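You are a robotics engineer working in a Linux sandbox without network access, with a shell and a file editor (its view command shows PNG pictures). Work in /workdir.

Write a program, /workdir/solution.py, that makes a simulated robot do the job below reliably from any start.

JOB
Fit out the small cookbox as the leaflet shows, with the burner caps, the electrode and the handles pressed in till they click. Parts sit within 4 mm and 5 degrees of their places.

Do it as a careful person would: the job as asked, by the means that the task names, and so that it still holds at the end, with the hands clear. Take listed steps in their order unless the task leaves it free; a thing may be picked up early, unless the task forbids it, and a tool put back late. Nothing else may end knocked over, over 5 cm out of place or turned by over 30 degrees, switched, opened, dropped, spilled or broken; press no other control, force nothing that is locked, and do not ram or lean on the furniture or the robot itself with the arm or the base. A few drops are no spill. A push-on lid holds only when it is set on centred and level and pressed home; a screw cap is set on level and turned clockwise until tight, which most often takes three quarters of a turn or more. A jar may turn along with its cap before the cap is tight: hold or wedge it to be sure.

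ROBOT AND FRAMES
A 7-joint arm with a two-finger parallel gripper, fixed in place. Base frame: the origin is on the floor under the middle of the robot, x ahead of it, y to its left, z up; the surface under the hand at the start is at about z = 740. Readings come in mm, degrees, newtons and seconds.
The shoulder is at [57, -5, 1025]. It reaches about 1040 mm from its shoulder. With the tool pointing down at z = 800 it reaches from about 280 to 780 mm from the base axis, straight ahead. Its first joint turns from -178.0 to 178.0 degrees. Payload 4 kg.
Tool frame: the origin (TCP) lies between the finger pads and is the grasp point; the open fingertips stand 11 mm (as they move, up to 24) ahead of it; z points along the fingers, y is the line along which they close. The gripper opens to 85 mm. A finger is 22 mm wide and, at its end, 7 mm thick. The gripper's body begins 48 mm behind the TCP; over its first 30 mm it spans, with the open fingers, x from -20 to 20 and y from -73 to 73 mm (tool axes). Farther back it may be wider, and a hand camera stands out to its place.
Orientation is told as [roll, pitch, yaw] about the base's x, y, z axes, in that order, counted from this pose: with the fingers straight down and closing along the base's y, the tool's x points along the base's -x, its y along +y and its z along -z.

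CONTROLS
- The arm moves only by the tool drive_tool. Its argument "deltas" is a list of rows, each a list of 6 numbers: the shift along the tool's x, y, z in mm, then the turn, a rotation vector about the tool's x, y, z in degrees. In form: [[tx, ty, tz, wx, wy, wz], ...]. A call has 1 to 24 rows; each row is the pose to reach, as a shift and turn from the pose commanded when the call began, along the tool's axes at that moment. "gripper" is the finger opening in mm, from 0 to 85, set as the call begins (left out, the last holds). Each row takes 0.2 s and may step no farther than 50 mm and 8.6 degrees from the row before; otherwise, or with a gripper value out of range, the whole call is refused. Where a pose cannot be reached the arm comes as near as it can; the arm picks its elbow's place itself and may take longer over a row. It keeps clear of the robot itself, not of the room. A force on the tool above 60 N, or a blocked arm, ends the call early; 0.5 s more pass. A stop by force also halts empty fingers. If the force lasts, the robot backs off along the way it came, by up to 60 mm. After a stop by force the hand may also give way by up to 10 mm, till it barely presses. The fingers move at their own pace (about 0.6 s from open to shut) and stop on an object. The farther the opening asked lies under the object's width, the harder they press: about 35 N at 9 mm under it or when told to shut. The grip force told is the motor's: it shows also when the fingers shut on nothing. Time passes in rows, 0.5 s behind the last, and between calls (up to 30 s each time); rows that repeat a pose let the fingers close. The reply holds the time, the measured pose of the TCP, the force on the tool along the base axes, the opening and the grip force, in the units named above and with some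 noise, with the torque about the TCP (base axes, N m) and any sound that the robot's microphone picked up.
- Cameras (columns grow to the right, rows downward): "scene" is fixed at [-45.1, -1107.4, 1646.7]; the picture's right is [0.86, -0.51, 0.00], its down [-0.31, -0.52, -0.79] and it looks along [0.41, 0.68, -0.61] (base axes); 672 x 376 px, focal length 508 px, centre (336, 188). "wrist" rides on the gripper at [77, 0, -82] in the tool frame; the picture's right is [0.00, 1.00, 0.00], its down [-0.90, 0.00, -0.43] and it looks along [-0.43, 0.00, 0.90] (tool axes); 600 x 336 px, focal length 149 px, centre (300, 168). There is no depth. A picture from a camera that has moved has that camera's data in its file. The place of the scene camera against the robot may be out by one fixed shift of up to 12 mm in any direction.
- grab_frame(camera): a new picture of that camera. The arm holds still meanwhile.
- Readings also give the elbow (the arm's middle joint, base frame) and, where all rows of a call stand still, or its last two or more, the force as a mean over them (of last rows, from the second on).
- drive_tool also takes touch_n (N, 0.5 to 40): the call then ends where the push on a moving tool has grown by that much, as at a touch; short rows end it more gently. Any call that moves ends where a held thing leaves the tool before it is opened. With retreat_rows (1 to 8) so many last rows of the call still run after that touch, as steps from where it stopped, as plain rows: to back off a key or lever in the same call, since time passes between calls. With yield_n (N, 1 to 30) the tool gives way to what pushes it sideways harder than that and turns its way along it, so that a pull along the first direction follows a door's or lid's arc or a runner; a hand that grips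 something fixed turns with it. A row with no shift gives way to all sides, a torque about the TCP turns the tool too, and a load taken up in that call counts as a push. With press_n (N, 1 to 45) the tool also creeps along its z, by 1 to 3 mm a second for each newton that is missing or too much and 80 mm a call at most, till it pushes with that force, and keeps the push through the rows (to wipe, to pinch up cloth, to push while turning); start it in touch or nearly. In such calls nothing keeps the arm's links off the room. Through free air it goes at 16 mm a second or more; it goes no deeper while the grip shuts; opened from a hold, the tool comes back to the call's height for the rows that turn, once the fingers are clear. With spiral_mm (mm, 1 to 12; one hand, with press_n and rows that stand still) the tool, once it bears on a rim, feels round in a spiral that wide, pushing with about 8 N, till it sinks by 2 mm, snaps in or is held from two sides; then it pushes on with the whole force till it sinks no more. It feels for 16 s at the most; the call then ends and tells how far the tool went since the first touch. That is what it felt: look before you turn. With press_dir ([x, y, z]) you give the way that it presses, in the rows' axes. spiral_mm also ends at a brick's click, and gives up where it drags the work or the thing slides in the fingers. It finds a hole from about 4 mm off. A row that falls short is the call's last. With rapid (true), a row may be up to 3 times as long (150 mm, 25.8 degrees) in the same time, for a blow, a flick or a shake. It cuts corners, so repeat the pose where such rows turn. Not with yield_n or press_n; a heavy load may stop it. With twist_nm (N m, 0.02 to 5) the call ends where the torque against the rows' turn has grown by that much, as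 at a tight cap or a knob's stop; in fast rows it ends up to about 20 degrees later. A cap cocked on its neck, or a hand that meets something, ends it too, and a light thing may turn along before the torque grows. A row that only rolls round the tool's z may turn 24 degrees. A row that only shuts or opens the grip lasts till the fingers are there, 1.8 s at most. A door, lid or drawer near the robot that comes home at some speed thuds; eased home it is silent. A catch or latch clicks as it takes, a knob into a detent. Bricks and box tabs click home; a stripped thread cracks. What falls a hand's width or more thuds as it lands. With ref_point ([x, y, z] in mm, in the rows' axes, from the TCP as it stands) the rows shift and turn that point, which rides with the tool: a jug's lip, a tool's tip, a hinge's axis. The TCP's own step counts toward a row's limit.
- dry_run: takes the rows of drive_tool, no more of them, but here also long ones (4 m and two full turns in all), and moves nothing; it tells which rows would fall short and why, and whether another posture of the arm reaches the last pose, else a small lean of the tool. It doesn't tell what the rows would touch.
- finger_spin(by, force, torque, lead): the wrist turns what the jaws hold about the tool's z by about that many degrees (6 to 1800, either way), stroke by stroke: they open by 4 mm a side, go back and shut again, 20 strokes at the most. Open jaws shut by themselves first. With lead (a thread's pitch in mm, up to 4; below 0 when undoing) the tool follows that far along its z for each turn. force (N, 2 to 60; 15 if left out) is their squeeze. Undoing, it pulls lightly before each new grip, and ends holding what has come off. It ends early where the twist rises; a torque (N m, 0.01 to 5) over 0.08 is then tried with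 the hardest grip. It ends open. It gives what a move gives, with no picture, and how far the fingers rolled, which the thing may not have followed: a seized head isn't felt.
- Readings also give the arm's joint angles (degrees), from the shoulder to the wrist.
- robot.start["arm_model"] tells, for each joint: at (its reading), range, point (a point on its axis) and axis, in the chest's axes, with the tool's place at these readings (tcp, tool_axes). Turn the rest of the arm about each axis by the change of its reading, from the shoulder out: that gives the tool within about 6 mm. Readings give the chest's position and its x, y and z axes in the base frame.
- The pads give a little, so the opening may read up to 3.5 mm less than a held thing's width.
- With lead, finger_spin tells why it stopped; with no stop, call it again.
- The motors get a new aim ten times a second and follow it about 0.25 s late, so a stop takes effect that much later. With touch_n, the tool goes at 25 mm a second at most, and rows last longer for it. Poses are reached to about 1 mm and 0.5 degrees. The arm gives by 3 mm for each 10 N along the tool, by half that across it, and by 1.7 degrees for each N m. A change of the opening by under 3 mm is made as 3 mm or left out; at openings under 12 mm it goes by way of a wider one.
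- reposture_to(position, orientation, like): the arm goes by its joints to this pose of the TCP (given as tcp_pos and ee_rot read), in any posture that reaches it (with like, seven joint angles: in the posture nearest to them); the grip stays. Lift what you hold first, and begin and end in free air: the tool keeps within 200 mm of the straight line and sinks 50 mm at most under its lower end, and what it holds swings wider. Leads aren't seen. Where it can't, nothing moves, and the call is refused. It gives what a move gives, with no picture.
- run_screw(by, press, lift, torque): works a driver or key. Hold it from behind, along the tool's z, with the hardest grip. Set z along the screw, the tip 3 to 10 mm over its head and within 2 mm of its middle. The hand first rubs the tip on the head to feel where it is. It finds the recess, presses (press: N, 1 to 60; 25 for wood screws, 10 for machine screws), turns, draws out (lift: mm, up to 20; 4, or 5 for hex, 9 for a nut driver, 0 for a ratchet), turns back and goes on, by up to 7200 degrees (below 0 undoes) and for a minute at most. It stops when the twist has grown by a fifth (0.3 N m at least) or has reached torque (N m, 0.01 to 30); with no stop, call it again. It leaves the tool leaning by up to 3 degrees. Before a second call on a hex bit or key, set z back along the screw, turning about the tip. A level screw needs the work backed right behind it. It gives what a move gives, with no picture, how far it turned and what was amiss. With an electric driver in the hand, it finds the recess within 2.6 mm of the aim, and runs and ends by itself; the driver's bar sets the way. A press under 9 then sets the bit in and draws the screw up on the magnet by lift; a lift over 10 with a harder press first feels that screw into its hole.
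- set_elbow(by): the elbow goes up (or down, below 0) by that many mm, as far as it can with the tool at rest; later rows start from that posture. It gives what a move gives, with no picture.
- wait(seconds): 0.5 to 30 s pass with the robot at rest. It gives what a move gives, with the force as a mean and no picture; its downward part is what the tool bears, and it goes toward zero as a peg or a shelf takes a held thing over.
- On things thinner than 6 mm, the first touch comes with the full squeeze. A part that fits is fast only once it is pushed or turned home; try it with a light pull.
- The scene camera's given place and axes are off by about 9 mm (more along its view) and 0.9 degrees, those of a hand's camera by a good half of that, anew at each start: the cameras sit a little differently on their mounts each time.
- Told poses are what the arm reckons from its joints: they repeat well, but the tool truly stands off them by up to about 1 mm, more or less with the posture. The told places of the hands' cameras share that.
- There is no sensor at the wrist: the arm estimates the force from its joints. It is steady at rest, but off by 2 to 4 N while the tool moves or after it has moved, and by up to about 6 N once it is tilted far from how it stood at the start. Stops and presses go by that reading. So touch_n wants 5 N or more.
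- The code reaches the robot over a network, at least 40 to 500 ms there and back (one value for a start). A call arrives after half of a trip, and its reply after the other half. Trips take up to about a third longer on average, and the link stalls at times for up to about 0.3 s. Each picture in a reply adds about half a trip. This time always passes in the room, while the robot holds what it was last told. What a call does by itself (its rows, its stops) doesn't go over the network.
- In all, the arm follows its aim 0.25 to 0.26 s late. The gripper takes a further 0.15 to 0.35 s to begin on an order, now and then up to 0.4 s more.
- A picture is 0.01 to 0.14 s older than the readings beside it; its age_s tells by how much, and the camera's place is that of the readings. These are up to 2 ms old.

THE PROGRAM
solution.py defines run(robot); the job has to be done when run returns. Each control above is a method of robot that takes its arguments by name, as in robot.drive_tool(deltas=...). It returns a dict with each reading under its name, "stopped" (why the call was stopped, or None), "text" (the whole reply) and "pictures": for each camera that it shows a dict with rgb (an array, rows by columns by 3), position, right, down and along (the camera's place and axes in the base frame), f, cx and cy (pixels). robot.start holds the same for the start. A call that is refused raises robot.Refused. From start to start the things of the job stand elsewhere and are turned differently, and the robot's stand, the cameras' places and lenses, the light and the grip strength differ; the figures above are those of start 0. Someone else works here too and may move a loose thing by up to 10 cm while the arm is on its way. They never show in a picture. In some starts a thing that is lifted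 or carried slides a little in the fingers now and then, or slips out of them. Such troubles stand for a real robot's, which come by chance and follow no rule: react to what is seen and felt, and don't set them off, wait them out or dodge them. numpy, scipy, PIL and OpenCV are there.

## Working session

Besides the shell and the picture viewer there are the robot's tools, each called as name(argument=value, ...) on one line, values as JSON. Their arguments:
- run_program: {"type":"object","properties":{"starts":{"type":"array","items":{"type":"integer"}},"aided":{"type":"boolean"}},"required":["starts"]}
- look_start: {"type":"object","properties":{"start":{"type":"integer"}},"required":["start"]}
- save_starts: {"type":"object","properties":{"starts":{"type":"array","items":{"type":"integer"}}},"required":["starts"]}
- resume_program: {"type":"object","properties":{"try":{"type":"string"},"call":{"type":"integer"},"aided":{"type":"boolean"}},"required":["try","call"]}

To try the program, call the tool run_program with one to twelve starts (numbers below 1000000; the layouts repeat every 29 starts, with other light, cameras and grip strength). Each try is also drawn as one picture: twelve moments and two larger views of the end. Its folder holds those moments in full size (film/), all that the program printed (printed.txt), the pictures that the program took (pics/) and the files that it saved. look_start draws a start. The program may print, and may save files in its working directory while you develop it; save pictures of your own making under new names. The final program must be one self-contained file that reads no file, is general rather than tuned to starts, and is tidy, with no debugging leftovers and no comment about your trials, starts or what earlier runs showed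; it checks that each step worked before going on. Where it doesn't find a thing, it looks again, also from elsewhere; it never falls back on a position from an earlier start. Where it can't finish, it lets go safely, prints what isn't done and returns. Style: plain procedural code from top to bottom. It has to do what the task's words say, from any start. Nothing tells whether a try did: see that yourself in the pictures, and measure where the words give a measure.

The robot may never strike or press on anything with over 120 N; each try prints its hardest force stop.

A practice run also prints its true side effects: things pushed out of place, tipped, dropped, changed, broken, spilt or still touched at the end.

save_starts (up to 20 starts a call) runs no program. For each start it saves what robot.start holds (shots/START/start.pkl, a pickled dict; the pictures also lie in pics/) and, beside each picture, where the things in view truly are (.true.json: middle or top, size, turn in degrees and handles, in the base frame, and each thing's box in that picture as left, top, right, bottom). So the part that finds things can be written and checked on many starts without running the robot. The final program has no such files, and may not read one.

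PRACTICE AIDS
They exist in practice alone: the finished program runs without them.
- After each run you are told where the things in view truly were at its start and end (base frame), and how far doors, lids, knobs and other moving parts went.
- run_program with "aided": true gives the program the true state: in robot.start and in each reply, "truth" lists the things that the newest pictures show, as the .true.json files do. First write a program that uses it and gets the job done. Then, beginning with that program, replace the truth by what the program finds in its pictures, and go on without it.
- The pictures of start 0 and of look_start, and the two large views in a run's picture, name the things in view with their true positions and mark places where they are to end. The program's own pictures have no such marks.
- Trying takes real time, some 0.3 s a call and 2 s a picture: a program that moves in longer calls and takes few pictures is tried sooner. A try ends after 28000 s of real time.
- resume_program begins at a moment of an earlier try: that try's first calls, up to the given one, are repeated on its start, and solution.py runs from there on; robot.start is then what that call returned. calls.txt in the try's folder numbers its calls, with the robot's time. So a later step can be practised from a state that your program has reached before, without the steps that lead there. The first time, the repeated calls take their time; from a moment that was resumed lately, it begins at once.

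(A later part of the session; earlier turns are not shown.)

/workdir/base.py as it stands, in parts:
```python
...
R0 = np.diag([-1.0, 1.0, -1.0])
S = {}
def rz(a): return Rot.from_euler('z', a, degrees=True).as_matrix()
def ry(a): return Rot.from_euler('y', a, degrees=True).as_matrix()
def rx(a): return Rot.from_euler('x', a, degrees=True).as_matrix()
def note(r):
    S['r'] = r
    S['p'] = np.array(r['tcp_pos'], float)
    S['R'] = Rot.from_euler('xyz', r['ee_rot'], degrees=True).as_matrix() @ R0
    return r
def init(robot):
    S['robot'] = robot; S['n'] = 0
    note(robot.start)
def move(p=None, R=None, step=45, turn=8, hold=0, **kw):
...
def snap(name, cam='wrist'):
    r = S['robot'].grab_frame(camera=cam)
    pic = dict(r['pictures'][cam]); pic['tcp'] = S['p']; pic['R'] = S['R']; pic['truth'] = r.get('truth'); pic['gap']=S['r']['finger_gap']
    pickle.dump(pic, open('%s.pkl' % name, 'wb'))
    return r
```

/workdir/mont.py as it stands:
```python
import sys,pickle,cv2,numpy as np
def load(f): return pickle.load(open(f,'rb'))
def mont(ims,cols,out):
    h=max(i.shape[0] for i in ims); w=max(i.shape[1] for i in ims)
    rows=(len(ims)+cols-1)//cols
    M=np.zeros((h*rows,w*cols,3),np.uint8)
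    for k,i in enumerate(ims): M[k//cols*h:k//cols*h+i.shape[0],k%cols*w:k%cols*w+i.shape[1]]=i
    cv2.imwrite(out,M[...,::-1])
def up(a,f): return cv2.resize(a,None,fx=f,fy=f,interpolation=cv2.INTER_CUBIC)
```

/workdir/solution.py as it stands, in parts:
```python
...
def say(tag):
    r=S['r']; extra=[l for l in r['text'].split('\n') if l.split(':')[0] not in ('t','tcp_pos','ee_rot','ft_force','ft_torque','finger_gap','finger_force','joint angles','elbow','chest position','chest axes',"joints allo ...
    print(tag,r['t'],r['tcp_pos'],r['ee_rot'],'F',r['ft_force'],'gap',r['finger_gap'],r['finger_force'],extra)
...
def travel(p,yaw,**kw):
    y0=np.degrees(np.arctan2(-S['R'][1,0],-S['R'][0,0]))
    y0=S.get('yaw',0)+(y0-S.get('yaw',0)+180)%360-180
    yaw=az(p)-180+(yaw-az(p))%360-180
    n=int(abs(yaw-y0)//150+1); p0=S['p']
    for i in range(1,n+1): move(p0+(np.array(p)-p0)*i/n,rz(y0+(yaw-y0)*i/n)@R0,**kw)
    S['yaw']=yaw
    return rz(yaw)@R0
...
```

View /workdir/v/a.png

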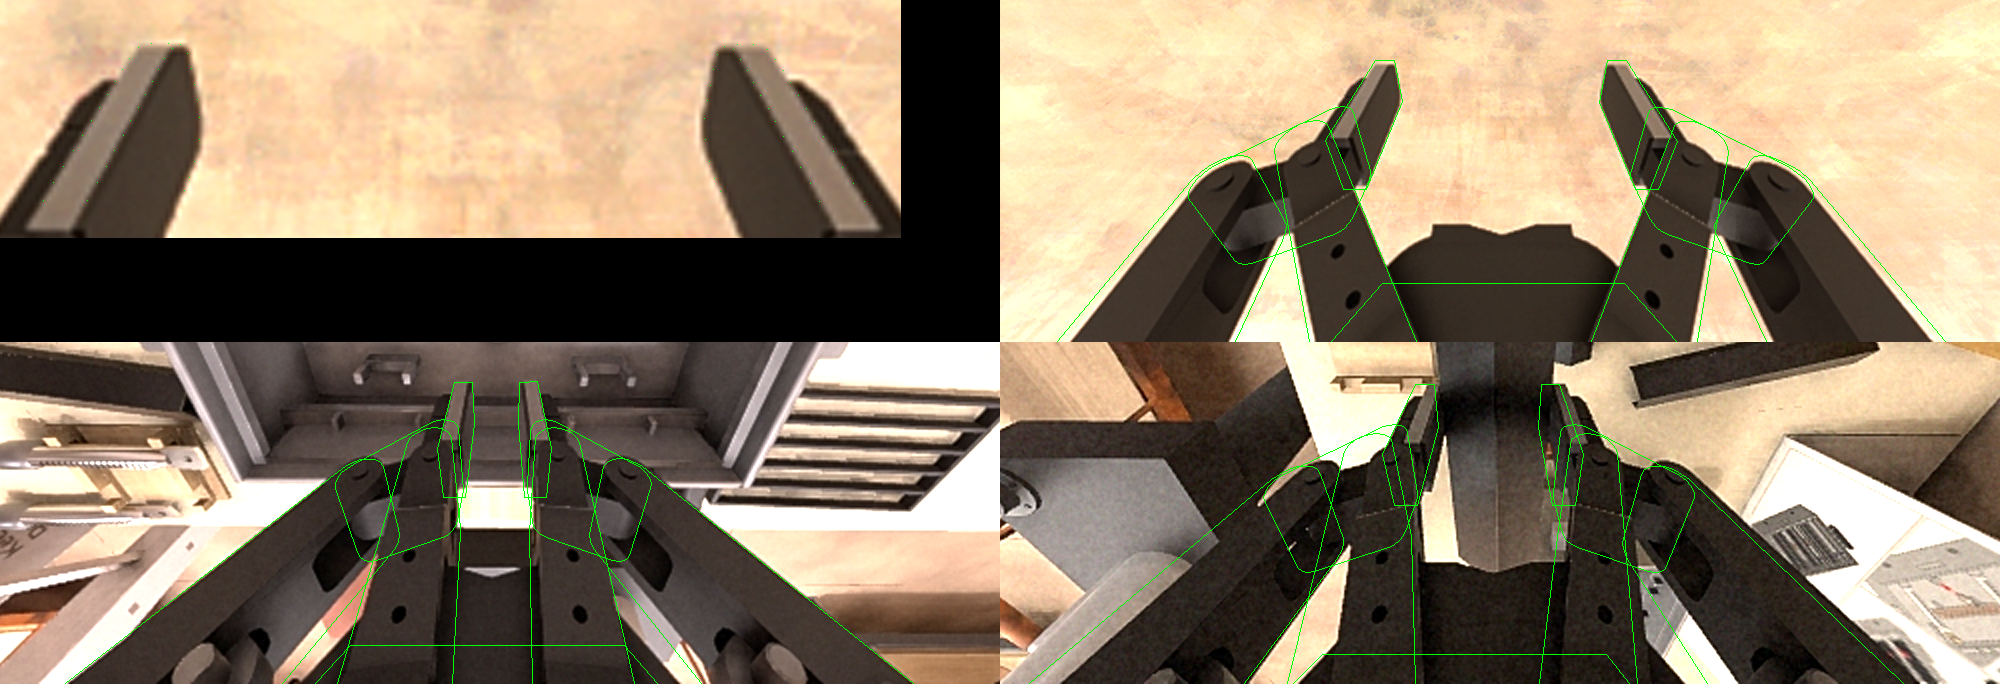

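```bash
cd /workdir && python3 -c "
from mont import *
from scipy.spatial.transform import Rotation as Rot
for k in range(7):
  for a in 'onghpqd':
    p=load('runs/008_start9/%s%d.pkl'%(a,k)); c=[t['centre'] for t in p['truth'] if 'tent' in t['name'] and 580<t['centre'][0]<615]
    if c: print(a,k,c[0][1],end='; ')
print()
for s in (0,1,2,15,18):
    d=load('shots/%d/start.pkl'%s); R=Rot.from_euler('xyz',d['ee_rot'],degrees=True).as_matrix()@np.diag([-1,1,-1]); w=d['pictures']['wrist']; P=np.array(d['arm_model']['point'])
    print((R.T@(w['position']-d['tcp_pos'])).round(2),(R.T@w['along']).round(4),np.linalg.norm(P[3]-P[1]),np.linalg.norm(P[5]-P[3]),np.linalg.norm(d['arm_model']['tcp']-P[5]),P[0])
"
sed -n '1,/^def run/p' exp.py | head -n -1 > exph.py
cat > exp.py <<'E'
def find(name,near):
    T=S['robot'].grab_frame(camera='wrist')['truth']+S['robot'].grab_frame(camera='scene')['truth']
    T=[t for t in T if name in t['name']]
    t=min(T,key=lambda t:np.linalg.norm(np.array(t['centre'][:2])-near[:2])); print('  truth',name,t['centre'],t['yaw'],t['tilt'],t['foot_top_z']); return np.array(t['centre']),t['yaw']
def tip(g): return np.sqrt(57.5**2-(g/2-5.7)**2)-33
def drag(at,R,gap,d,extra):
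    p=np.array(at)-R[:,2]*tip(gap)
    move([*p[:2],880],R,gripper=gap); move(p+[0,0,15],R); move(p-[0,0,10],R,touch_n=5,step=2); say('touch %s'%p)
    p=S['p']-[0,0,extra]; move(p,R,hold=2); say('loaded'); move(S['p']+[*d,0],R,step=8); say('dragged'); move([*S['p'][:2],880],R)
def run(robot):
    init(robot)
    travel([500,0,950],-180)
    c,y=find('tube',[511,91]); R=travel([*c[:2],900],y+90)
    drag(c+[0,0,7],R,50,[-18,-4],1)
    c,y=find('tube',c)
    travel([600,200,900],-160)
    c,y=find('tent',[799,359]); R=rz(y+90)@ry(25)@R0
    u=rz(y+90)[:,0]
    drag(c+u*40+[0,0,5],R,24,[-50,30],1)
    c,y=find('tent',c)
    R=rz(y+90)@ry(15)@rx(15)@R0
    drag(c+[0,0,5],R,24,[-30,40],1)
    c,y=find('tent',c)
    move([600,200,900],rz(-160)@R0)
    # standing handle into the bracket
    c,y=find('handle',[408,-184]); R=travel([*c[:2],900],y+90,gripper=36)
    move(c+[0,0,50],R); move(c+[0,0,31],R,touch_n=8); move(gripper=0,hold=2); say('shut'); move([*c[:2],900],R)
    d=np.array([669.4,-58.6-155.2,823+31]); R=travel([*d[:2],900],180); move(d+[0,0,20],R); move(d-[0,0,4],R,touch_n=6,step=2); say('touch %s'%d)
    move(gripper=30,hold=2); move(d+[0,0,25],R); find('handle',d); move(gripper=0,hold=3); move(d,R,touch_n=6,step=2); say('top')
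    note(robot.drive_tool(deltas=[[0]*6]*10,press_n=30)); say('press'); move(d+[0,0,50],R); find('handle',d); find('box',d)
    # lying handle
    c,y=find('handle',[518,-7]); R=travel([*c[:2],900],y)
    drag(c+[0,0,10],R,50,[-18,-3],1)
    c,y=find('handle',c); snap('lying')
    travel([*c[:2],900],y-90,gripper=46); R=rz(y-90)@ry(50)@R0
    p=c+[0,0,3]-R[:,2]*20; move([*p[:2],900],R); say('tilt'); move(p+[0,0,90],R); move(p,R,touch_n=8); say('down %s'%p); move(gripper=0,hold=2); say('shut')
    move([*p[:2],900],R); snap('held'); find('handle',c)
E
cat base.py exph.py exp.py > solution.py
```

```text
o 0 366.0; n 0 366.0; g 0 366.0; h 0 366.0; p 0 366.0; q 0 366.0; d 0 366.0; o 1 366.0; n 1 366.0; g 1 366.0; h 1 366.0; p 1 366.0; q 1 366.0; d 1 366.0; o 2 366.0; n 2 366.0; g 2 366.0; h 2 366.0; p 2 366.0; q 2 366.0; d 2 366.0; o 3 366.0; n 3 366.0; g 3 366.0; h 3 366.0; p 3 366.0; q 3 366.0; d 3 366.0; o 4 366.0; n 4 444.0; g 4 444.0; h 4 444.0; p 4 444.0; q 4 444.0; d 4 444.0; o 5 444.0; n 5 444.0; g 5 444.0; h 5 444.0; p 5 444.0; q 5 444.0; d 5 444.0; o 6 444.0; n 6 444.0; g 6 444.0; h 6 444.0; p 6 444.0; q 6 444.0; d 6 444.0; 
[ 7.68e+01  6.00e-02 -8.12e+01] [-4.310e-01  9.000e-04  9.023e-01] 420.7996910645254 314.3553721506919 309.5001453957655 [  60.     0.  -128.4]
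[ 76.8   0.2 -81.4] [-0.4318 -0.0011  0.9019] 420.72397126857413 314.4769307914334 309.5001453957655 [  60.     0.  -128.4]
[ 76.76  -0.12 -81.33] [-4.306e-01 -5.000e-04  9.025e-01] 420.79967918238725 314.4503776432778 309.5003231016084 [  60.     0.  -128.4]
[ 77.16  -0.37 -81.03] [-4.297e-01 -4.000e-04  9.030e-01] 420.80703416174026 314.4244583361797 309.5002100160838 [  60.     0.  -128.4]
[ 76.98  -0.17 -81.03] [-0.4294  0.0014  0.9031] 420.76369852923386 314.45904343809224 309.50156703965166 [  60.     0.  -128.4]
```

run_program(starts=[11], aided=true)

```text
start 11: the program ran to its end; ended at 116 s after 79 calls; force stops 1, the hardest at 60 N; side effects: none; picture: runs/009_start11/film.png
truly, at the start (base frame, mm): short burner middle [449.0, 269.0, 759.0], turned 180.0 degrees; small grate middle [480.0, -384.0, 745.0], turned -3.0 degrees; short burner middle [503.0, 269.0, 759.0], turned 180.0 degrees; small grate middle [718.0, -396.0, 745.0], turned -25.0 degrees; short heat tent middle [587.0, 314.0, 752.0], turned 0.0 degrees; short heat tent middle [671.0, 298.0, 752.0], turned 4.0 degrees; short heat tent middle [799.0, 359.0, 752.0], turned 135.0 degrees; crossover tube middle [511.0, 91.0, 747.0], turned -76.0 degrees; burner cap middle [505.0, -249.0, 749.0], turned 136.0 degrees; carry handle middle [518.0, -7.0, 750.0], turned 7.0 degrees; carry handle middle [408.0, -184.0, 757.0], turned 7.0 degrees; spark electrode middle [415.0, -1.0, 760.0], turned 73.0 degrees; small cookbox middle [669.0, -59.0, 786.0], turned -90.0 degrees
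truly, at the end (base frame, mm): short burner middle [449.0, 269.0, 759.0], turned 180.0 degrees; small grate middle [480.0, -384.0, 745.0], turned -3.0 degrees; short burner middle [503.0, 269.0, 759.0], turned 180.0 degrees; small grate middle [718.0, -396.0, 745.0], turned -25.0 degrees; short heat tent middle [584.0, 314.0, 752.0], turned 1.0 degrees; short heat tent middle [649.0, 297.0, 752.0], turned 14.0 degrees; short heat tent middle [733.0, 419.0, 752.0], turned 143.0 degrees; crossover tube middle [495.0, 88.0, 747.0], turned -74.0 degrees; burner cap middle [713.0, 152.0, 749.0], turned 23.0 degrees; burner cap middle [505.0, -249.0, 749.0], turned 136.0 degrees; carry handle middle [517.0, -8.0, 750.0], turned 49.0 degrees; carry handle middle [669.0, -214.0, 823.0], turned 90.0 degrees; spark electrode middle [415.0, -1.0, 760.0], turned 73.0 degrees; small cookbox middle [669.0, -59.0, 786.0], turned -90.0 degrees; cookbox leaflet middle [970.0, 20.0, 873.0], turned -86.0 degrees
, 784.5] [15.0, 14.8, -145.2] F [2.0, -3.1, 2.4] gap 24.4 0.5 []
  truth tent [733.0, 419.0, 752.0] 143.0 0 [740.0, 765.0]
  truth handle [408.0, -184.0, 757.0] 7.0 0 [740.0, 774.0]
shut 60.6 [408.0, -184.1, 788.1] [-0.2, 0.4, 97.1] F [0.0, 0.4, 1.3] gap 20.0 42.2 ['mean force: [-0.12, 0.43, 1.21]']
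touch [ 669.4 -213.8  854. ] 69.6 [669.8, -213.7, 855.6] [0.0, -0.1, 180.0] F [-0.7, -1.0, 1.2] gap 20.0 42.8 ["stopped in row 13: the force on the tool changed by as much as was asked; the commanded pose now lies on the row's line, as far along as the tool got"]
  truth handle [669.0, -214.0, 824.0] 90.0 0 [807.0, 841.0]
top 77.9 [669.7, -213.2, 865.0] [0.0, -0.1, 180.0] F [0.4, 1.2, 1.2] gap 0.0 32.7 ["stopped in row 10: the force on the tool changed by as much as was asked; the commanded pose now lies on the row's line, as far along as the tool got"]
press 80.6 [669.7, -213.2, 863.8] [0.0, 0.2, -180.0] F [-8.3, 5.6, 29.6] gap 0.0 32.2 ['mean force: [-6.61, 4.71, 24.37]', 'heard: snap']
  truth handle [669.0, -214.0, 823.0] 90.0 0 [806.0, 840.0]
  truth box [669.0, -59.0, 786.0] -90.0 0 [740.0, 832.0]
  truth handle [517.0, -8.0, 750.0] 49.0 90 [740.0, 760.0]
touch [517.          -8.         781.16419482] 92.2 [516.6, -8.4, 808.1] [-0.1, 0.3, 48.9] F [-0.5, -0.1, 1.4] gap 50.4 0.1 ['stops so far: 1, the hardest at 60 N', "stopped in row 3: the force on the tool changed by as much as was asked; the commanded pose now lies on the row's line, as far along as the tool got"]
loaded 93.6 [516.6, -8.3, 808.0] [-0.1, -0.2, 48.9] F [-0.8, 1.1, 2.7] gap 50.4 0.1 ['mean force: [-1.06, 0.94, 2.71]', 'stops so far: 1, the hardest at 60 N']
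dragged 95.0 [498.4, -11.0, 807.0] [0.3, 0.0, 49.0] F [2.6, -0.5, -0.3] gap 50.4 0.1 ['stops so far: 1, the hardest at 60 N']
  truth handle [517.0, -8.0, 750.0] 49.0 90 [740.0, 760.0]
tilt 107.9 [529.0, -17.9, 900.1] [-0.4, 49.8, -41.2] F [0.1, 0.8, -0.6] gap 46.4 0.0 ['stops so far: 1, the hardest at 60 N']
down [528.5628216  -18.05140747 765.85575219] 111.2 [527.6, -18.0, 831.9] [0.9, 50.1, -40.3] F [-0.7, 0.3, 0.8] gap 46.4 0.0 ['stops so far: 1, the hardest at 60 N', "stopped in row 1: the force on the tool changed by as much as was asked; the commanded pose now lies on the row's line, as far along as the tool got"]
shut 113.2 [528.1, -18.0, 832.1] [0.1, 50.4, -40.9] F [0.3, 0.6, -0.2] gap 0.0 34.3 ['mean force: [-0.43, 0.38, 0.12]', 'stops so far: 1, the hardest at 60 N']
  truth handle [517.0, -8.0, 750.0] 49.0 90 [740.0, 760.0]
```

```bash
cd /workdir && ls -la && cat base.py && cat exph.py && cat mont.py
```

```text
total 100
drwxr-xr-x  7 agent agent 4096 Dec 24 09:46 .
drwxr-xr-x 22 root  root  4096 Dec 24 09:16 ..
-rw-r--r--  1 agent agent    0 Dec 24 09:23 all.txt
-rw-r--r--  1 agent agent 1450 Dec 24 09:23 base.py
-rw-r--r--  1 agent agent 1581 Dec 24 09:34 box.pkl
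-rw-r--r--  1 agent agent 1637 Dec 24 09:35 box2.pkl
-rw-r--r--  1 agent agent 1814 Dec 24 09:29 cal0.py
-rw-r--r--  1 agent agent 5138 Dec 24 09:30 dimfit.py
-rw-r--r--  1 agent agent 2238 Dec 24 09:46 exp.py
-rw-r--r--  1 agent agent  979 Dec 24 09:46 exph.py
-rw-r--r--  1 agent agent 2056 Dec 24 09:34 fitbox.py
-rw-r--r--  1 agent agent 2260 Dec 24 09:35 fitbox2.py
-rw-r--r--  1 agent agent 1896 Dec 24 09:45 fitpad.py
-rw-r--r--  1 agent agent 2670 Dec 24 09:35 fitparts.py
-rw-r--r--  1 agent agent  751 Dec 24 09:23 lst.py
-rw-r--r--  1 agent agent  176 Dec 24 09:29 m27.npy
-rw-r--r--  1 agent agent  455 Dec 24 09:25 mont.py
-rw-r--r--  1 agent agent 1117 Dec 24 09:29 ortho0.py
drwxr-xr-x  2 agent agent 4096 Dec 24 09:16 pics
drwxr-xr-x  9 agent agent 4096 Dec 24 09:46 runs
drwxr-xr-x 31 agent agent 4096 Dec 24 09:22 shots
-rw-r--r--  1 agent agent 4667 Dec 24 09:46 solution.py
drwxr-xr-x  3 agent agent 4096 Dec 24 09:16 start0
drwxr-xr-x  2 agent agent 4096 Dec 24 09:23 v
import numpy as np, pickle, time, os
from scipy.spatial.transform import Rotation as Rot
R0 = np.diag([-1.0, 1.0, -1.0])
S = {}
def rz(a): return Rot.from_euler('z', a, degrees=True).as_matrix()
def ry(a): return Rot.from_euler('y', a, degrees=True).as_matrix()
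def rx(a): return Rot.from_euler('x', a, degrees=True).as_matrix()
def note(r):
    S['r'] = r
    S['p'] = np.array(r['tcp_pos'], float)
    S['R'] = Rot.from_euler('xyz', r['ee_rot'], degrees=True).as_matrix() @ R0
    return r
def init(robot):
    S['robot'] = robot; S['n'] = 0
    note(robot.start)
def move(p=None, R=None, step=45, turn=8, hold=0, **kw):
    p = S['p'] if p is None else np.array(p, float)
    R = S['R'] if R is None else R
    while True:
        d = S['R'].T @ (p - S['p'])
        w = Rot.from_matrix(S['R'].T @ R).as_rotvec(degrees=True)
        n = int(max(1, np.ceil(np.linalg.norm(d) / step), np.ceil(np.linalg.norm(w) / turn)))
        rows = [list(np.r_[d, w] * (i + 1) / n) for i in range(n)]
        rows += [rows[-1]] * hold
        r = note(S['robot'].drive_tool(deltas=[[float(x) for x in q] for q in rows[:24]], **kw))
        if n <= 24 or r['stopped']:
            return r
def snap(name, cam='wrist'):
    r = S['robot'].grab_frame(camera=cam)
    pic = dict(r['pictures'][cam]); pic['tcp'] = S['p']; pic['R'] = S['R']; pic['truth'] = r.get('truth'); pic['gap']=S['r']['finger_gap']
    pickle.dump(pic, open('%s.pkl' % name, 'wb'))
    return r
def say(tag):
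    r=S['r']; extra=[l for l in r['text'].split('\n') if l.split(':')[0] not in ('t','tcp_pos','ee_rot','ft_force','ft_torque','finger_gap','finger_force','joint angles','elbow','chest position','chest axes',"joints allow a turn about the tool's z of")]
    print(tag,r['t'],r['tcp_pos'],r['ee_rot'],'F',r['ft_force'],'gap',r['finger_gap'],r['finger_force'],extra)
def az(p): return np.degrees(np.arctan2(p[1],p[0]-60))
def travel(p,yaw,**kw):
    y0=np.degrees(np.arctan2(-S['R'][1,0],-S['R'][0,0]))
    y0=S.get('yaw',0)+(y0-S.get('yaw',0)+180)%360-180
    yaw=az(p)-180+(yaw-az(p))%360-180
    n=int(abs(yaw-y0)//150+1); p0=S['p']
    for i in range(1,n+1): move(p0+(np.array(p)-p0)*i/n,rz(y0+(yaw-y0)*i/n)@R0,**kw)
    S['yaw']=yaw
    return rz(yaw)@R0
def exact(p,R):
    for i in range(4):
        move(p,R); e=np.linalg.norm(S['p']-p); print('   err',(S['p']-p).round(1),Rot.from_matrix(S['R']@R.T).as_rotvec(degrees=True).round(1))
        if e<.35: break
import sys,pickle,cv2,numpy as np
def load(f): return pickle.load(open(f,'rb'))
def mont(ims,cols,out):
    h=max(i.shape[0] for i in ims); w=max(i.shape[1] for i in ims)
    rows=(len(ims)+cols-1)//cols
    M=np.zeros((h*rows,w*cols,3),np.uint8)
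    for k,i in enumerate(ims): M[k//cols*h:k//cols*h+i.shape[0],k%cols*w:k%cols*w+i.shape[1]]=i
    cv2.imwrite(out,M[...,::-1])
def up(a,f): return cv2.resize(a,None,fx=f,fy=f,interpolation=cv2.INTER_CUBIC)
```

```bash
cd /workdir && cat dimfit.py && cat fitbox2.py && cat fitparts.py && cat fitpad.py
```

```text
from mont import *
from scipy.spatial import ConvexHull
from scipy.optimize import least_squares
from scipy.spatial.transform import Rotation as Rot
def cam(p,m):
    A=np.array([p['right'],p['down'],p['along']]).T
    u,_,vt=np.linalg.svd(A); A=u@vt
    return p['position']+A@m[:3], A@Rot.from_rotvec(np.radians(m[3:6])).as_matrix()
def proj(p,m,X):
    c,A=cam(p,m); q=(np.asarray(X,float)-c)@A
    n=q[...,:2]/np.maximum(q[...,2:],1)
    if len(m)>6: n=n*(1+m[6]/100+m[7]/100*np.minimum((n**2).sum(-1,keepdims=True),9))
    return n*p['f']+[p['cx']-.5,p['cy']-.5]
def blk(x0,x1,y0,y1,z0,z1): return np.array([[x,y,z] for x in(x0,x1) for y in(y0,y1) for z in(z0,z1)],float)
def ring(x,y,r,z,n=20):
    a=np.arange(n)*2*np.pi/n; return np.c_[x+r*np.cos(a),y+r*np.sin(a),np.full(n,z)]
def cyl(x,y,r,z0,z1,r1=None): return np.r_[ring(x,y,r,z0),ring(x,y,r if r1 is None else r1,z1)]
def build(sol,marks,step=2.5):
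    rows=[];planes=[];o=0
    for si,V in enumerate(sol):
        h=ConvexHull(V); eq=h.equations
        planes.append(np.unique(eq.round(5),axis=0))
        for i,tri in enumerate(h.simplices):
            for k,j in enumerate(h.neighbors[i]):
                c=eq[i,:3]@eq[j,:3]
                if j>i and c<.9999:
                    a,b=np.delete(tri,k); n=max(1,int(np.linalg.norm(V[a]-V[b])/step))
                    for t in (np.arange(n)+.5)/n: rows.append([o+a,o+b,t,c<.8,si,*eq[i,:3],*eq[j,:3]])
        o+=len(V)
    for mi,(V,nn) in enumerate(marks):
        for a in range(len(V)):
            b=(a+1)%len(V); n=max(1,int(np.linalg.norm(V[a]-V[b])/step))
            for t in (np.arange(n)+.5)/n: rows.append([o+a,o+b,t,1,len(sol)+mi,*nn,*nn])
        o+=len(V)
    return np.array(rows),planes
def pts(rows,sol,marks):
    V=np.concatenate(sol+[m[0] for m in marks]); a=V[rows[:,0].astype(int)]; b=V[rows[:,1].astype(int)]
    return a+(b-a)*rows[:,2:3],(b-a)/np.linalg.norm(b-a,axis=1,keepdims=True)
def visible(rows,planes,X,c):
    d=c-X; f1=(d*rows[:,5:8]).sum(1)>0; f2=(d*rows[:,8:11]).sum(1)>0
    ok=(f1!=f2)|(f1&f2&(rows[:,3]>0)); d=d/np.linalg.norm(d,axis=1,keepdims=True)
    for P in planes:
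        i=np.nonzero(ok)[0]
        s=X[i]@P[:,:3].T+P[:,3]+.05; r=d[i]@P[:,:3].T; r=np.where(abs(r)<1e-9,1e-9,r); t=-s/r
        lo=np.where(r<0,t,.3).max(1); hi=np.where(r>0,t,1e9).min(1)
        ok[i[lo<hi]]=False
    return ok
def free(u): return (u[:,0]>4)&(u[:,0]<595)&(u[:,1]>4)&((u[:,1]<188)|((u[:,1]<235)&((abs(u[:,0]-298)>120)|(abs(u[:,0]-298)<42))))
def search(img,u,n,r):
    s=np.arange(-r-1,r+1.01,.5); t=np.c_[-n[:,1],n[:,0]]
    pr=0
    for k in(-.7,.7):
        G=(u[:,None]+k*t[:,None]+s[None,:,None]*n[:,None]).astype(np.float32)
        pr=pr+cv2.remap(img,G[...,0],G[...,1],cv2.INTER_CUBIC)/2
    g=np.linalg.norm(pr[:,2:]-pr[:,:-2],axis=2); s=s[1:-1]
    pk=(g[:,1:-1]>g[:,:-2])&(g[:,1:-1]>=g[:,2:])
    sc=pk*g[:,1:-1]*np.exp(-.5*(s[1:-1]/r*1.5)**2); j=sc.argmax(1)+1; i=np.arange(len(u))
    a,b,c=g[i,j-1],g[i,j],g[i,j+1]
    return s[j]+.25*(a-c)/np.minimum(a-2*b+c,-1e-6)*(sc.max(1)>0), b*(sc.max(1)>0)
def fit(P,m,shape,par,pose,freepose,freem,rs=(4,3,2,1.5,1.5),fixed=()):
    names=[k for k in par if k not in fixed]; v0=np.r_[[par[k] for k in names],pose,m].astype(float); N=len(names)
    sig=np.r_[np.full(N,3.),freepose,freem]; v=v0.copy()
    def un(v): return {**par,**dict(zip(names,v[:N]))},v[N:N+3],Rot.from_euler('xyz',v[N+3:N+6],degrees=True).as_matrix(),v[N+6:]
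    for p in P: p['img']=cv2.GaussianBlur(p['rgb'].astype(np.float32),(0,0),.5)
    for r in rs:
        q,t,R,m=un(v); sm=shape(q); rows,pl=build(*sm); X,T=pts(rows,*sm); ob=[]
        for p in P:
            c,A=cam(p,m); W=X@R.T+t; u=proj(p,m,W); ok=visible(rows,pl,X,(c-t)@R)&free(u)&((W-c)@A[:,2]>20)
            i=np.nonzero(ok)[0]
            if not len(i): continue
            d=proj(p,m,W[i]+.1*T[i]@R.T)-u[i]; n=np.c_[d[:,1],-d[:,0]]/np.linalg.norm(d,axis=1,keepdims=True)
            s,g=search(p['img'],u[i],n,r); ob.append((p,i,n,u[i]+s[:,None]*n,np.clip((g-5)/25,0,1)))
        def f(v):
            q,t,R,m=un(v); W=pts(rows,*shape(q))[0]@R.T+t
            return np.concatenate([((proj(p,m,W[i])-u)*n).sum(1) for p,i,n,u,w in ob])
        w0=np.concatenate([o[4] for o in ob])
        e=f(v); J=np.array([(f(v+.01*d)-e)/.01 if s_>1e-4 else 0*e for d,s_ in zip(np.eye(len(v)),sig)]).T; dv=0*v
        for it in range(8):
            w=w0/(1+((e+J@dv)/(r*.25))**2); H=J.T@(J*w[:,None])+np.diag(1/sig**2)
            dv=-np.linalg.solve(H,J.T@(w*e)+(v-v0)/sig**2)
        v=v+dv
    q,t,R,m=un(v); sd=np.sqrt(np.diag(np.linalg.inv(H)))
    print(' '.join('%s=%.1f(%.1f)'%(k,q[k],s) for k,s in zip(names,sd))); print('pose',v[N:N+6].round(2),'m',m.round(2),'med',np.median(abs(f(v))[w0>.5]).round(3))
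    W=pts(rows,*shape(q))[0]@R.T+t
    return q,v[N:N+6],m,[(p,proj(p,m,W[i])) for p,i,n,u,w in ob]
def draw(p,u,f=3,crop=True,gain=1.3):
    a=np.clip(up(p['rgb'],f)*gain,0,255).astype(np.uint8)
    for x,y in ((u+.5)*f).astype(int): a[y,x]=(0,255,0)
    if crop:
        x0,y0=np.maximum((u.min(0)-8)*f,0).astype(int); x1,y1=((u.max(0)+8)*f).astype(int); a=a[y0:y1,x0:x1]
    return a
from dimfit import *
P=[load('runs/007_start2/b%d.pkl'%k) for k in range(23)]
UP=(0,0,1)
def rect(x0,x1,y0,y1,z): return np.array([[x0,y0,z],[x1,y0,z],[x1,y1,z],[x0,y1,z]],float)
def shape(q):
    class Q: pass
    o=Q(); o.__dict__=q; S=[];M=[]
    S.append(blk(-o.X,o.X,-o.Y,o.Y,o.b0,o.fl))
    for s in(1,-1):
        S.append(blk(s*o.Xi,s*o.X,-o.Y,o.Y,o.b0,o.H)); S.append(blk(-o.X,o.X,s*o.Yi,s*o.Y,o.b0,o.H)); S.append(cyl(s*o.Xr,o.H,o.rr,-o.Y,o.Y)[:,[0,2,1]]); S.append(cyl(s*o.Yr,o.H,o.rr,-o.X,o.X)[:,[2,0,1]])
        S.append(blk(-o.bx,o.bx,s*o.Y,s*o.by,o.bz0,o.bz)); M.append((rect(-o.sx,o.sx,s*o.sy0,s*o.sy1,o.bz),UP))
        S.append(blk(s*o.lx,s*o.Xi,-o.Yi,o.Yi,o.lz-4,o.lz))
        S.append(blk(-o.Xi,o.Xi,s*o.gy,s*o.Yi,o.gz0,o.gz))
        S.append(blk(s*o.gx,s*o.Xi,-o.Yi,o.Yi,o.gz0,o.gz))
        S.append(blk(o.p0,o.p1,s*o.py-o.pw,s*o.py+o.pw,o.fl,o.pz)); S.append(cyl(o.px,s*o.ppy,o.pr,o.pz,o.ph))
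        for t in(1,-1):
            S.append(blk(o.cx-o.cw,o.cx+o.cw,s*o.cy+t*o.c0,s*o.cy+t*o.c1,o.fl,o.cz))
            S.append(blk(o.fx+t*o.f0,o.fx+t*o.f1,s*o.fy-o.fw,s*o.fy+o.fw,o.fl,o.fz))
            for y in(o.r1,o.r2,o.r3): S.append(blk(s*o.rx,s*o.Xi,t*y-o.rw,t*y+o.rw,o.lz,o.rz))
        S.append(blk(o.cx-o.cw,o.cx+o.cw,s*o.cy-o.c0,s*o.cy+o.c0,o.fl,o.cb)); S.append(blk(o.fx-o.f0,o.fx+o.f0,s*o.fy-o.fw,s*o.fy+o.fw,o.fl,o.fb))
    S.append(cyl(o.ex,o.ey,o.er,o.fl,o.ez)); M.append((ring(o.ex,o.ey,o.eh,o.ez),UP))
    return S,M
par=dict(X=109,Y=141,Xi=105,Yi=137,H=92,fl=4,bx=40,by=166,bz=72,bz0=62,sx=27,sy0=150,sy1=157,lx=90,lz=52,gy=129,gx=100,gz=82,gz0=78,p0=58,p1=82,py=72,pw=12,pz=31,px=70,ppy=72,pr=3,ph=48,cx=-72,cw=3.5,cy=72,c0=13,c1=18,cz=38,fx=18.5,f0=7.5,f1=11.5,fy=35,fw=2.5,fz=37,r1=25.5,r2=47,r3=98,rx=95,rw=1.5,rz=60,cb=20,fb=26,ex=-42,ey=0,er=10,ez=24,eh=4)

q,pose,m=load('box.pkl'); par.update(q); m[6:]=0
par.update(X=108.5,Y=139.5,Xi=104.5,Yi=135.5,Xr=106.5,Yr=137.5,rr=2.5,H=89.5,b0=10,f0=7.5,f1=12,fz=42,rw=1.5,rx=90,rz=63,gx=97,gz=80,gz0=76,fl=16,pr=2.5)
q,pose,m,O=fit(P,m,shape,par,pose,[5,5,1e-5,1e-5,1e-5,1],[5,5,5,1,1,1,1e-5,1e-5],rs=(3,2,2,1.5,1.5,1.5),fixed=('rw','X','Y','rr'))
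pickle.dump((q,pose,m),open('box2.pkl','wb'))
mont([draw(*O[k],crop=False)[:600,150:1650] for k in (1,7,12)],1,'v/a.png')
from dimfit import *
from types import SimpleNamespace as NS
_,_,m=load('box2.pkl')
L=lambda ks:[load('runs/007_start2/b%d.pkl'%k) for k in ks]
UP=(0,0,1); FM=[1e-5]*8
def rect(x0,x1,y0,y1,z): return np.array([[x0,y0,z],[x1,y0,z],[x1,y1,z],[x0,y1,z]],float)
def xc(r,x0,x1,r1=None): return cyl(0,0,r,x0,x1,r1)[:,[2,0,1]]
def rblk(x,y,z0,z1,r):
    d=np.array([[np.cos(a)*np.cos(b),np.sin(a)*np.cos(b),np.sin(b)] for a in np.radians([0,30,60,90]) for b in np.radians([0,30,60])]+[[0,0,1]])
    return np.concatenate([(d*r+[x-r,y-r,(z1-z0)/2-r])*[i,j,k]+[0,0,(z0+z1)/2] for i in(1,-1) for j in(1,-1) for k in(1,-1)])
def burner(q):
    o=NS(**q); return [xc(o.R,o.x0,o.x1),np.r_[xc(o.r,o.x1,o.x2),xc(o.r3,o.x3,o.x3)[:20]],blk(o.t0,o.t1,-o.tw,o.tw,o.tz0,o.tz)],[(ring(o.hx,0,o.hr,o.tz),UP)]
def tent(q):
    o=NS(**q); return [np.array([[x,y,z] for x in(-o.L,o.L) for y,z in((0,o.h),(0,o.h-3),(s*o.w,o.b),(s*(o.w-1.5),o.b-1.3))]) for s in(1,-1)],[]
def grate(q):
    o=NS(**q); return [blk(s*o.L,s*o.Li,-o.W,o.W,o.z0,o.z1) for s in(1,-1)]+[blk(-o.Li,o.Li,k*o.p-o.b,k*o.p+o.b,o.bz0,o.z1) for k in np.arange(-2.5,3)],[]
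def tube(q):
    o=NS(**q); return [blk(-o.L,o.L,-o.w,o.w,o.z0,o.z1)],[]
def cap(q):
    o=NS(**q); return [cyl(0,0,o.r,o.z0,o.z1)],[]
def handle(q):
    o=NS(**q); return [rblk(o.L,o.w,o.z0,o.z1,o.r),blk(-o.bl,o.bl,-o.bw,o.bw,o.bz,o.z0)],[]
def elec(q):
    o=NS(**q); return [np.r_[cyl(0,0,o.r,o.z0,o.z1),ring(0,0,o.r2,o.z2)],cyl(0,0,o.sr,-20,o.z0),cyl(0,0,1,o.z2,20)],[]
ims=[]
for nm,sh,ks,par,pose,fp in (
 ('burner',burner,range(23,28),dict(R=12,x0=-82.5,x1=-53,r=9,x2=46,x3=55,r3=4,t0=52,t1=82.5,tw=11,tz=1.5,tz0=-1.5,hx=70,hr=4),[299.5,470,759,0,0,-90],[3,3,1e-5,1e-5,2,1]),
 ('grate',grate,range(28,33),dict(L=102.5,Li=96.5,W=66.5,z0=-5,z1=5,p=25.4,b=3,bz0=-5),[325,-176,745,0,0,92],[3,3,1e-5,1e-5,1e-5,1]),
 ('tent',tent,list(range(33,38))+[23,24,25,39,1],dict(L=97,h=12.5,w=22,b=-11),[420,448,752.5,0,0,88],[3,3,1e-5,1e-5,1e-5,1]),
 ('tube',tube,[38,40,41,42,1],dict(L=58.5,w=6,z0=-7,z1=7),[368,260,747,0,0,-69],[3,3,1e-5,1e-5,1e-5,1]),
 ('cap',cap,[43,45,46,47,1,39],dict(r=8,z0=-9,z1=8.5),[356,158,749,0,0,0],[3,3,1e-5,1e-5,1e-5,1e-5]),
 ('handle',handle,range(48,53),dict(L=45,w=10,z0=-3,z1=17,r=5,bl=25,bw=3,bz=-17),[255,133,757,0,0,87],[3,3,1e-5,1e-5,1e-5,1]),
 ('elec',elec,list(range(53,58))+[23,24,26],dict(r=7,z0=-10,z1=11,r2=5,z2=14,sr=3.5),[249,411,760,0,0,0],[3,3,1e-5,1e-5,1e-5,1e-5])):
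    print(nm); q,pose,_,O=fit(L(ks),m,sh,par,pose,fp,FM,rs=(3,2,2,1.5,1.5))
    for k in (0,1,3):
        u=O[k][1]; f=int(np.clip(440/(np.ptp(u,axis=0).max()+16),2,12)); ims.append(draw(*O[k],f=f)[:400,:480])
mont(ims[:3]+ims[4:],4,'v/a.png')
import dimfit
from dimfit import *
from types import SimpleNamespace as NS
_,_,m=load('box2.pkl')
P=[load('runs/007_start2/b%d.pkl'%k) for k in range(58)]
c=np.mean([p['R'].T@(p['position']-p['tcp']) for p in P],0); ax={k:np.mean([p['R'].T@p[k] for p in P],0) for k in('right','down','along')}
print(c,ax,np.std([p['R'].T@(p['position']-p['tcp']) for p in P],0))
p=dict(P[0]); p.update(ax); p['position']=c; p['rgb']=np.percentile([q['rgb'] for q in P],75,axis=0).astype(np.uint8)
dimfit.free=lambda u:(u[:,1]<228)
def pads(q):
    o=NS(**q); a=np.radians([0,30,60,90])
    prof=[(t*(o.w-o.r+o.r*np.cos(b)),o.tip-o.r+o.r*np.sin(b)) for t in(1,-1) for b in a]+[(o.w,-27),(-o.w,-27)]
    return [np.array([[x,s*y,z] for x,z in prof for y in(o.h,o.o)]) for s in(1,-1)],[]
q,pose,_,O=fit([p],m,pads,dict(w=11,r=3,tip=11,h=42.6,o=50),[0]*6,[2,2,1e-5,1e-5,1e-5,1e-5],[1e-5]*8,rs=(2,2,1.5,1.5))
def hand(gap):
    h=gap/2; a=np.arcsin((h-5.7)/57.5); tip=57.5*np.cos(a)-33; t=np.arcsin(37/57.5)-a
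    inner,outer=(h+7.5,tip-44.5),(h+25.5,tip-51); kn=(30.6+31.5*np.cos(t)+3.8*np.sin(t),-83.5+31.5*np.sin(t)-3.8*np.cos(t))
    link=lambda js,r,w:np.concatenate([cyl(y,z,r,-w,w)[:,[2,0,1]] for y,z in js])
    F=[blk(-11,11,h,h+7.5,tip-38,tip),link([inner,outer,(h+7,tip-33)],5.5,13.5),link([inner,(13.2,-77.5)],6,19.5),link([outer,kn],6.5,13.5)]
    return F+[f*[1,-1,1] for f in F]+[np.r_[blk(-20,20,-20,20,-62,-62),cyl(0,0,38,-78,-140)]]
def over(p,m,gap):
    a=np.clip(up(p['rgb'],2)*1.8,0,255).astype(np.uint8); pp=dict(p); pp.update(ax); pp['position']=c
    for V in hand(gap): cv2.polylines(a,[cv2.convexHull(((proj(pp,m,V)+.5)*2).astype(np.int32))],True,(0,255,0))
    return a[330:,100:1100]
mont([draw(*O[0],f=5,gain=1.8),over(p,m,85.2),over(load('runs/006_start27/b18.pkl'),np.array([2,-.5,-1.5,-.13,-.13,.13]),20),over(load('runs/008_start9/h6.pkl'),np.array([5,0,0,0,0,0.]),44)],2,'v/a.png')
```

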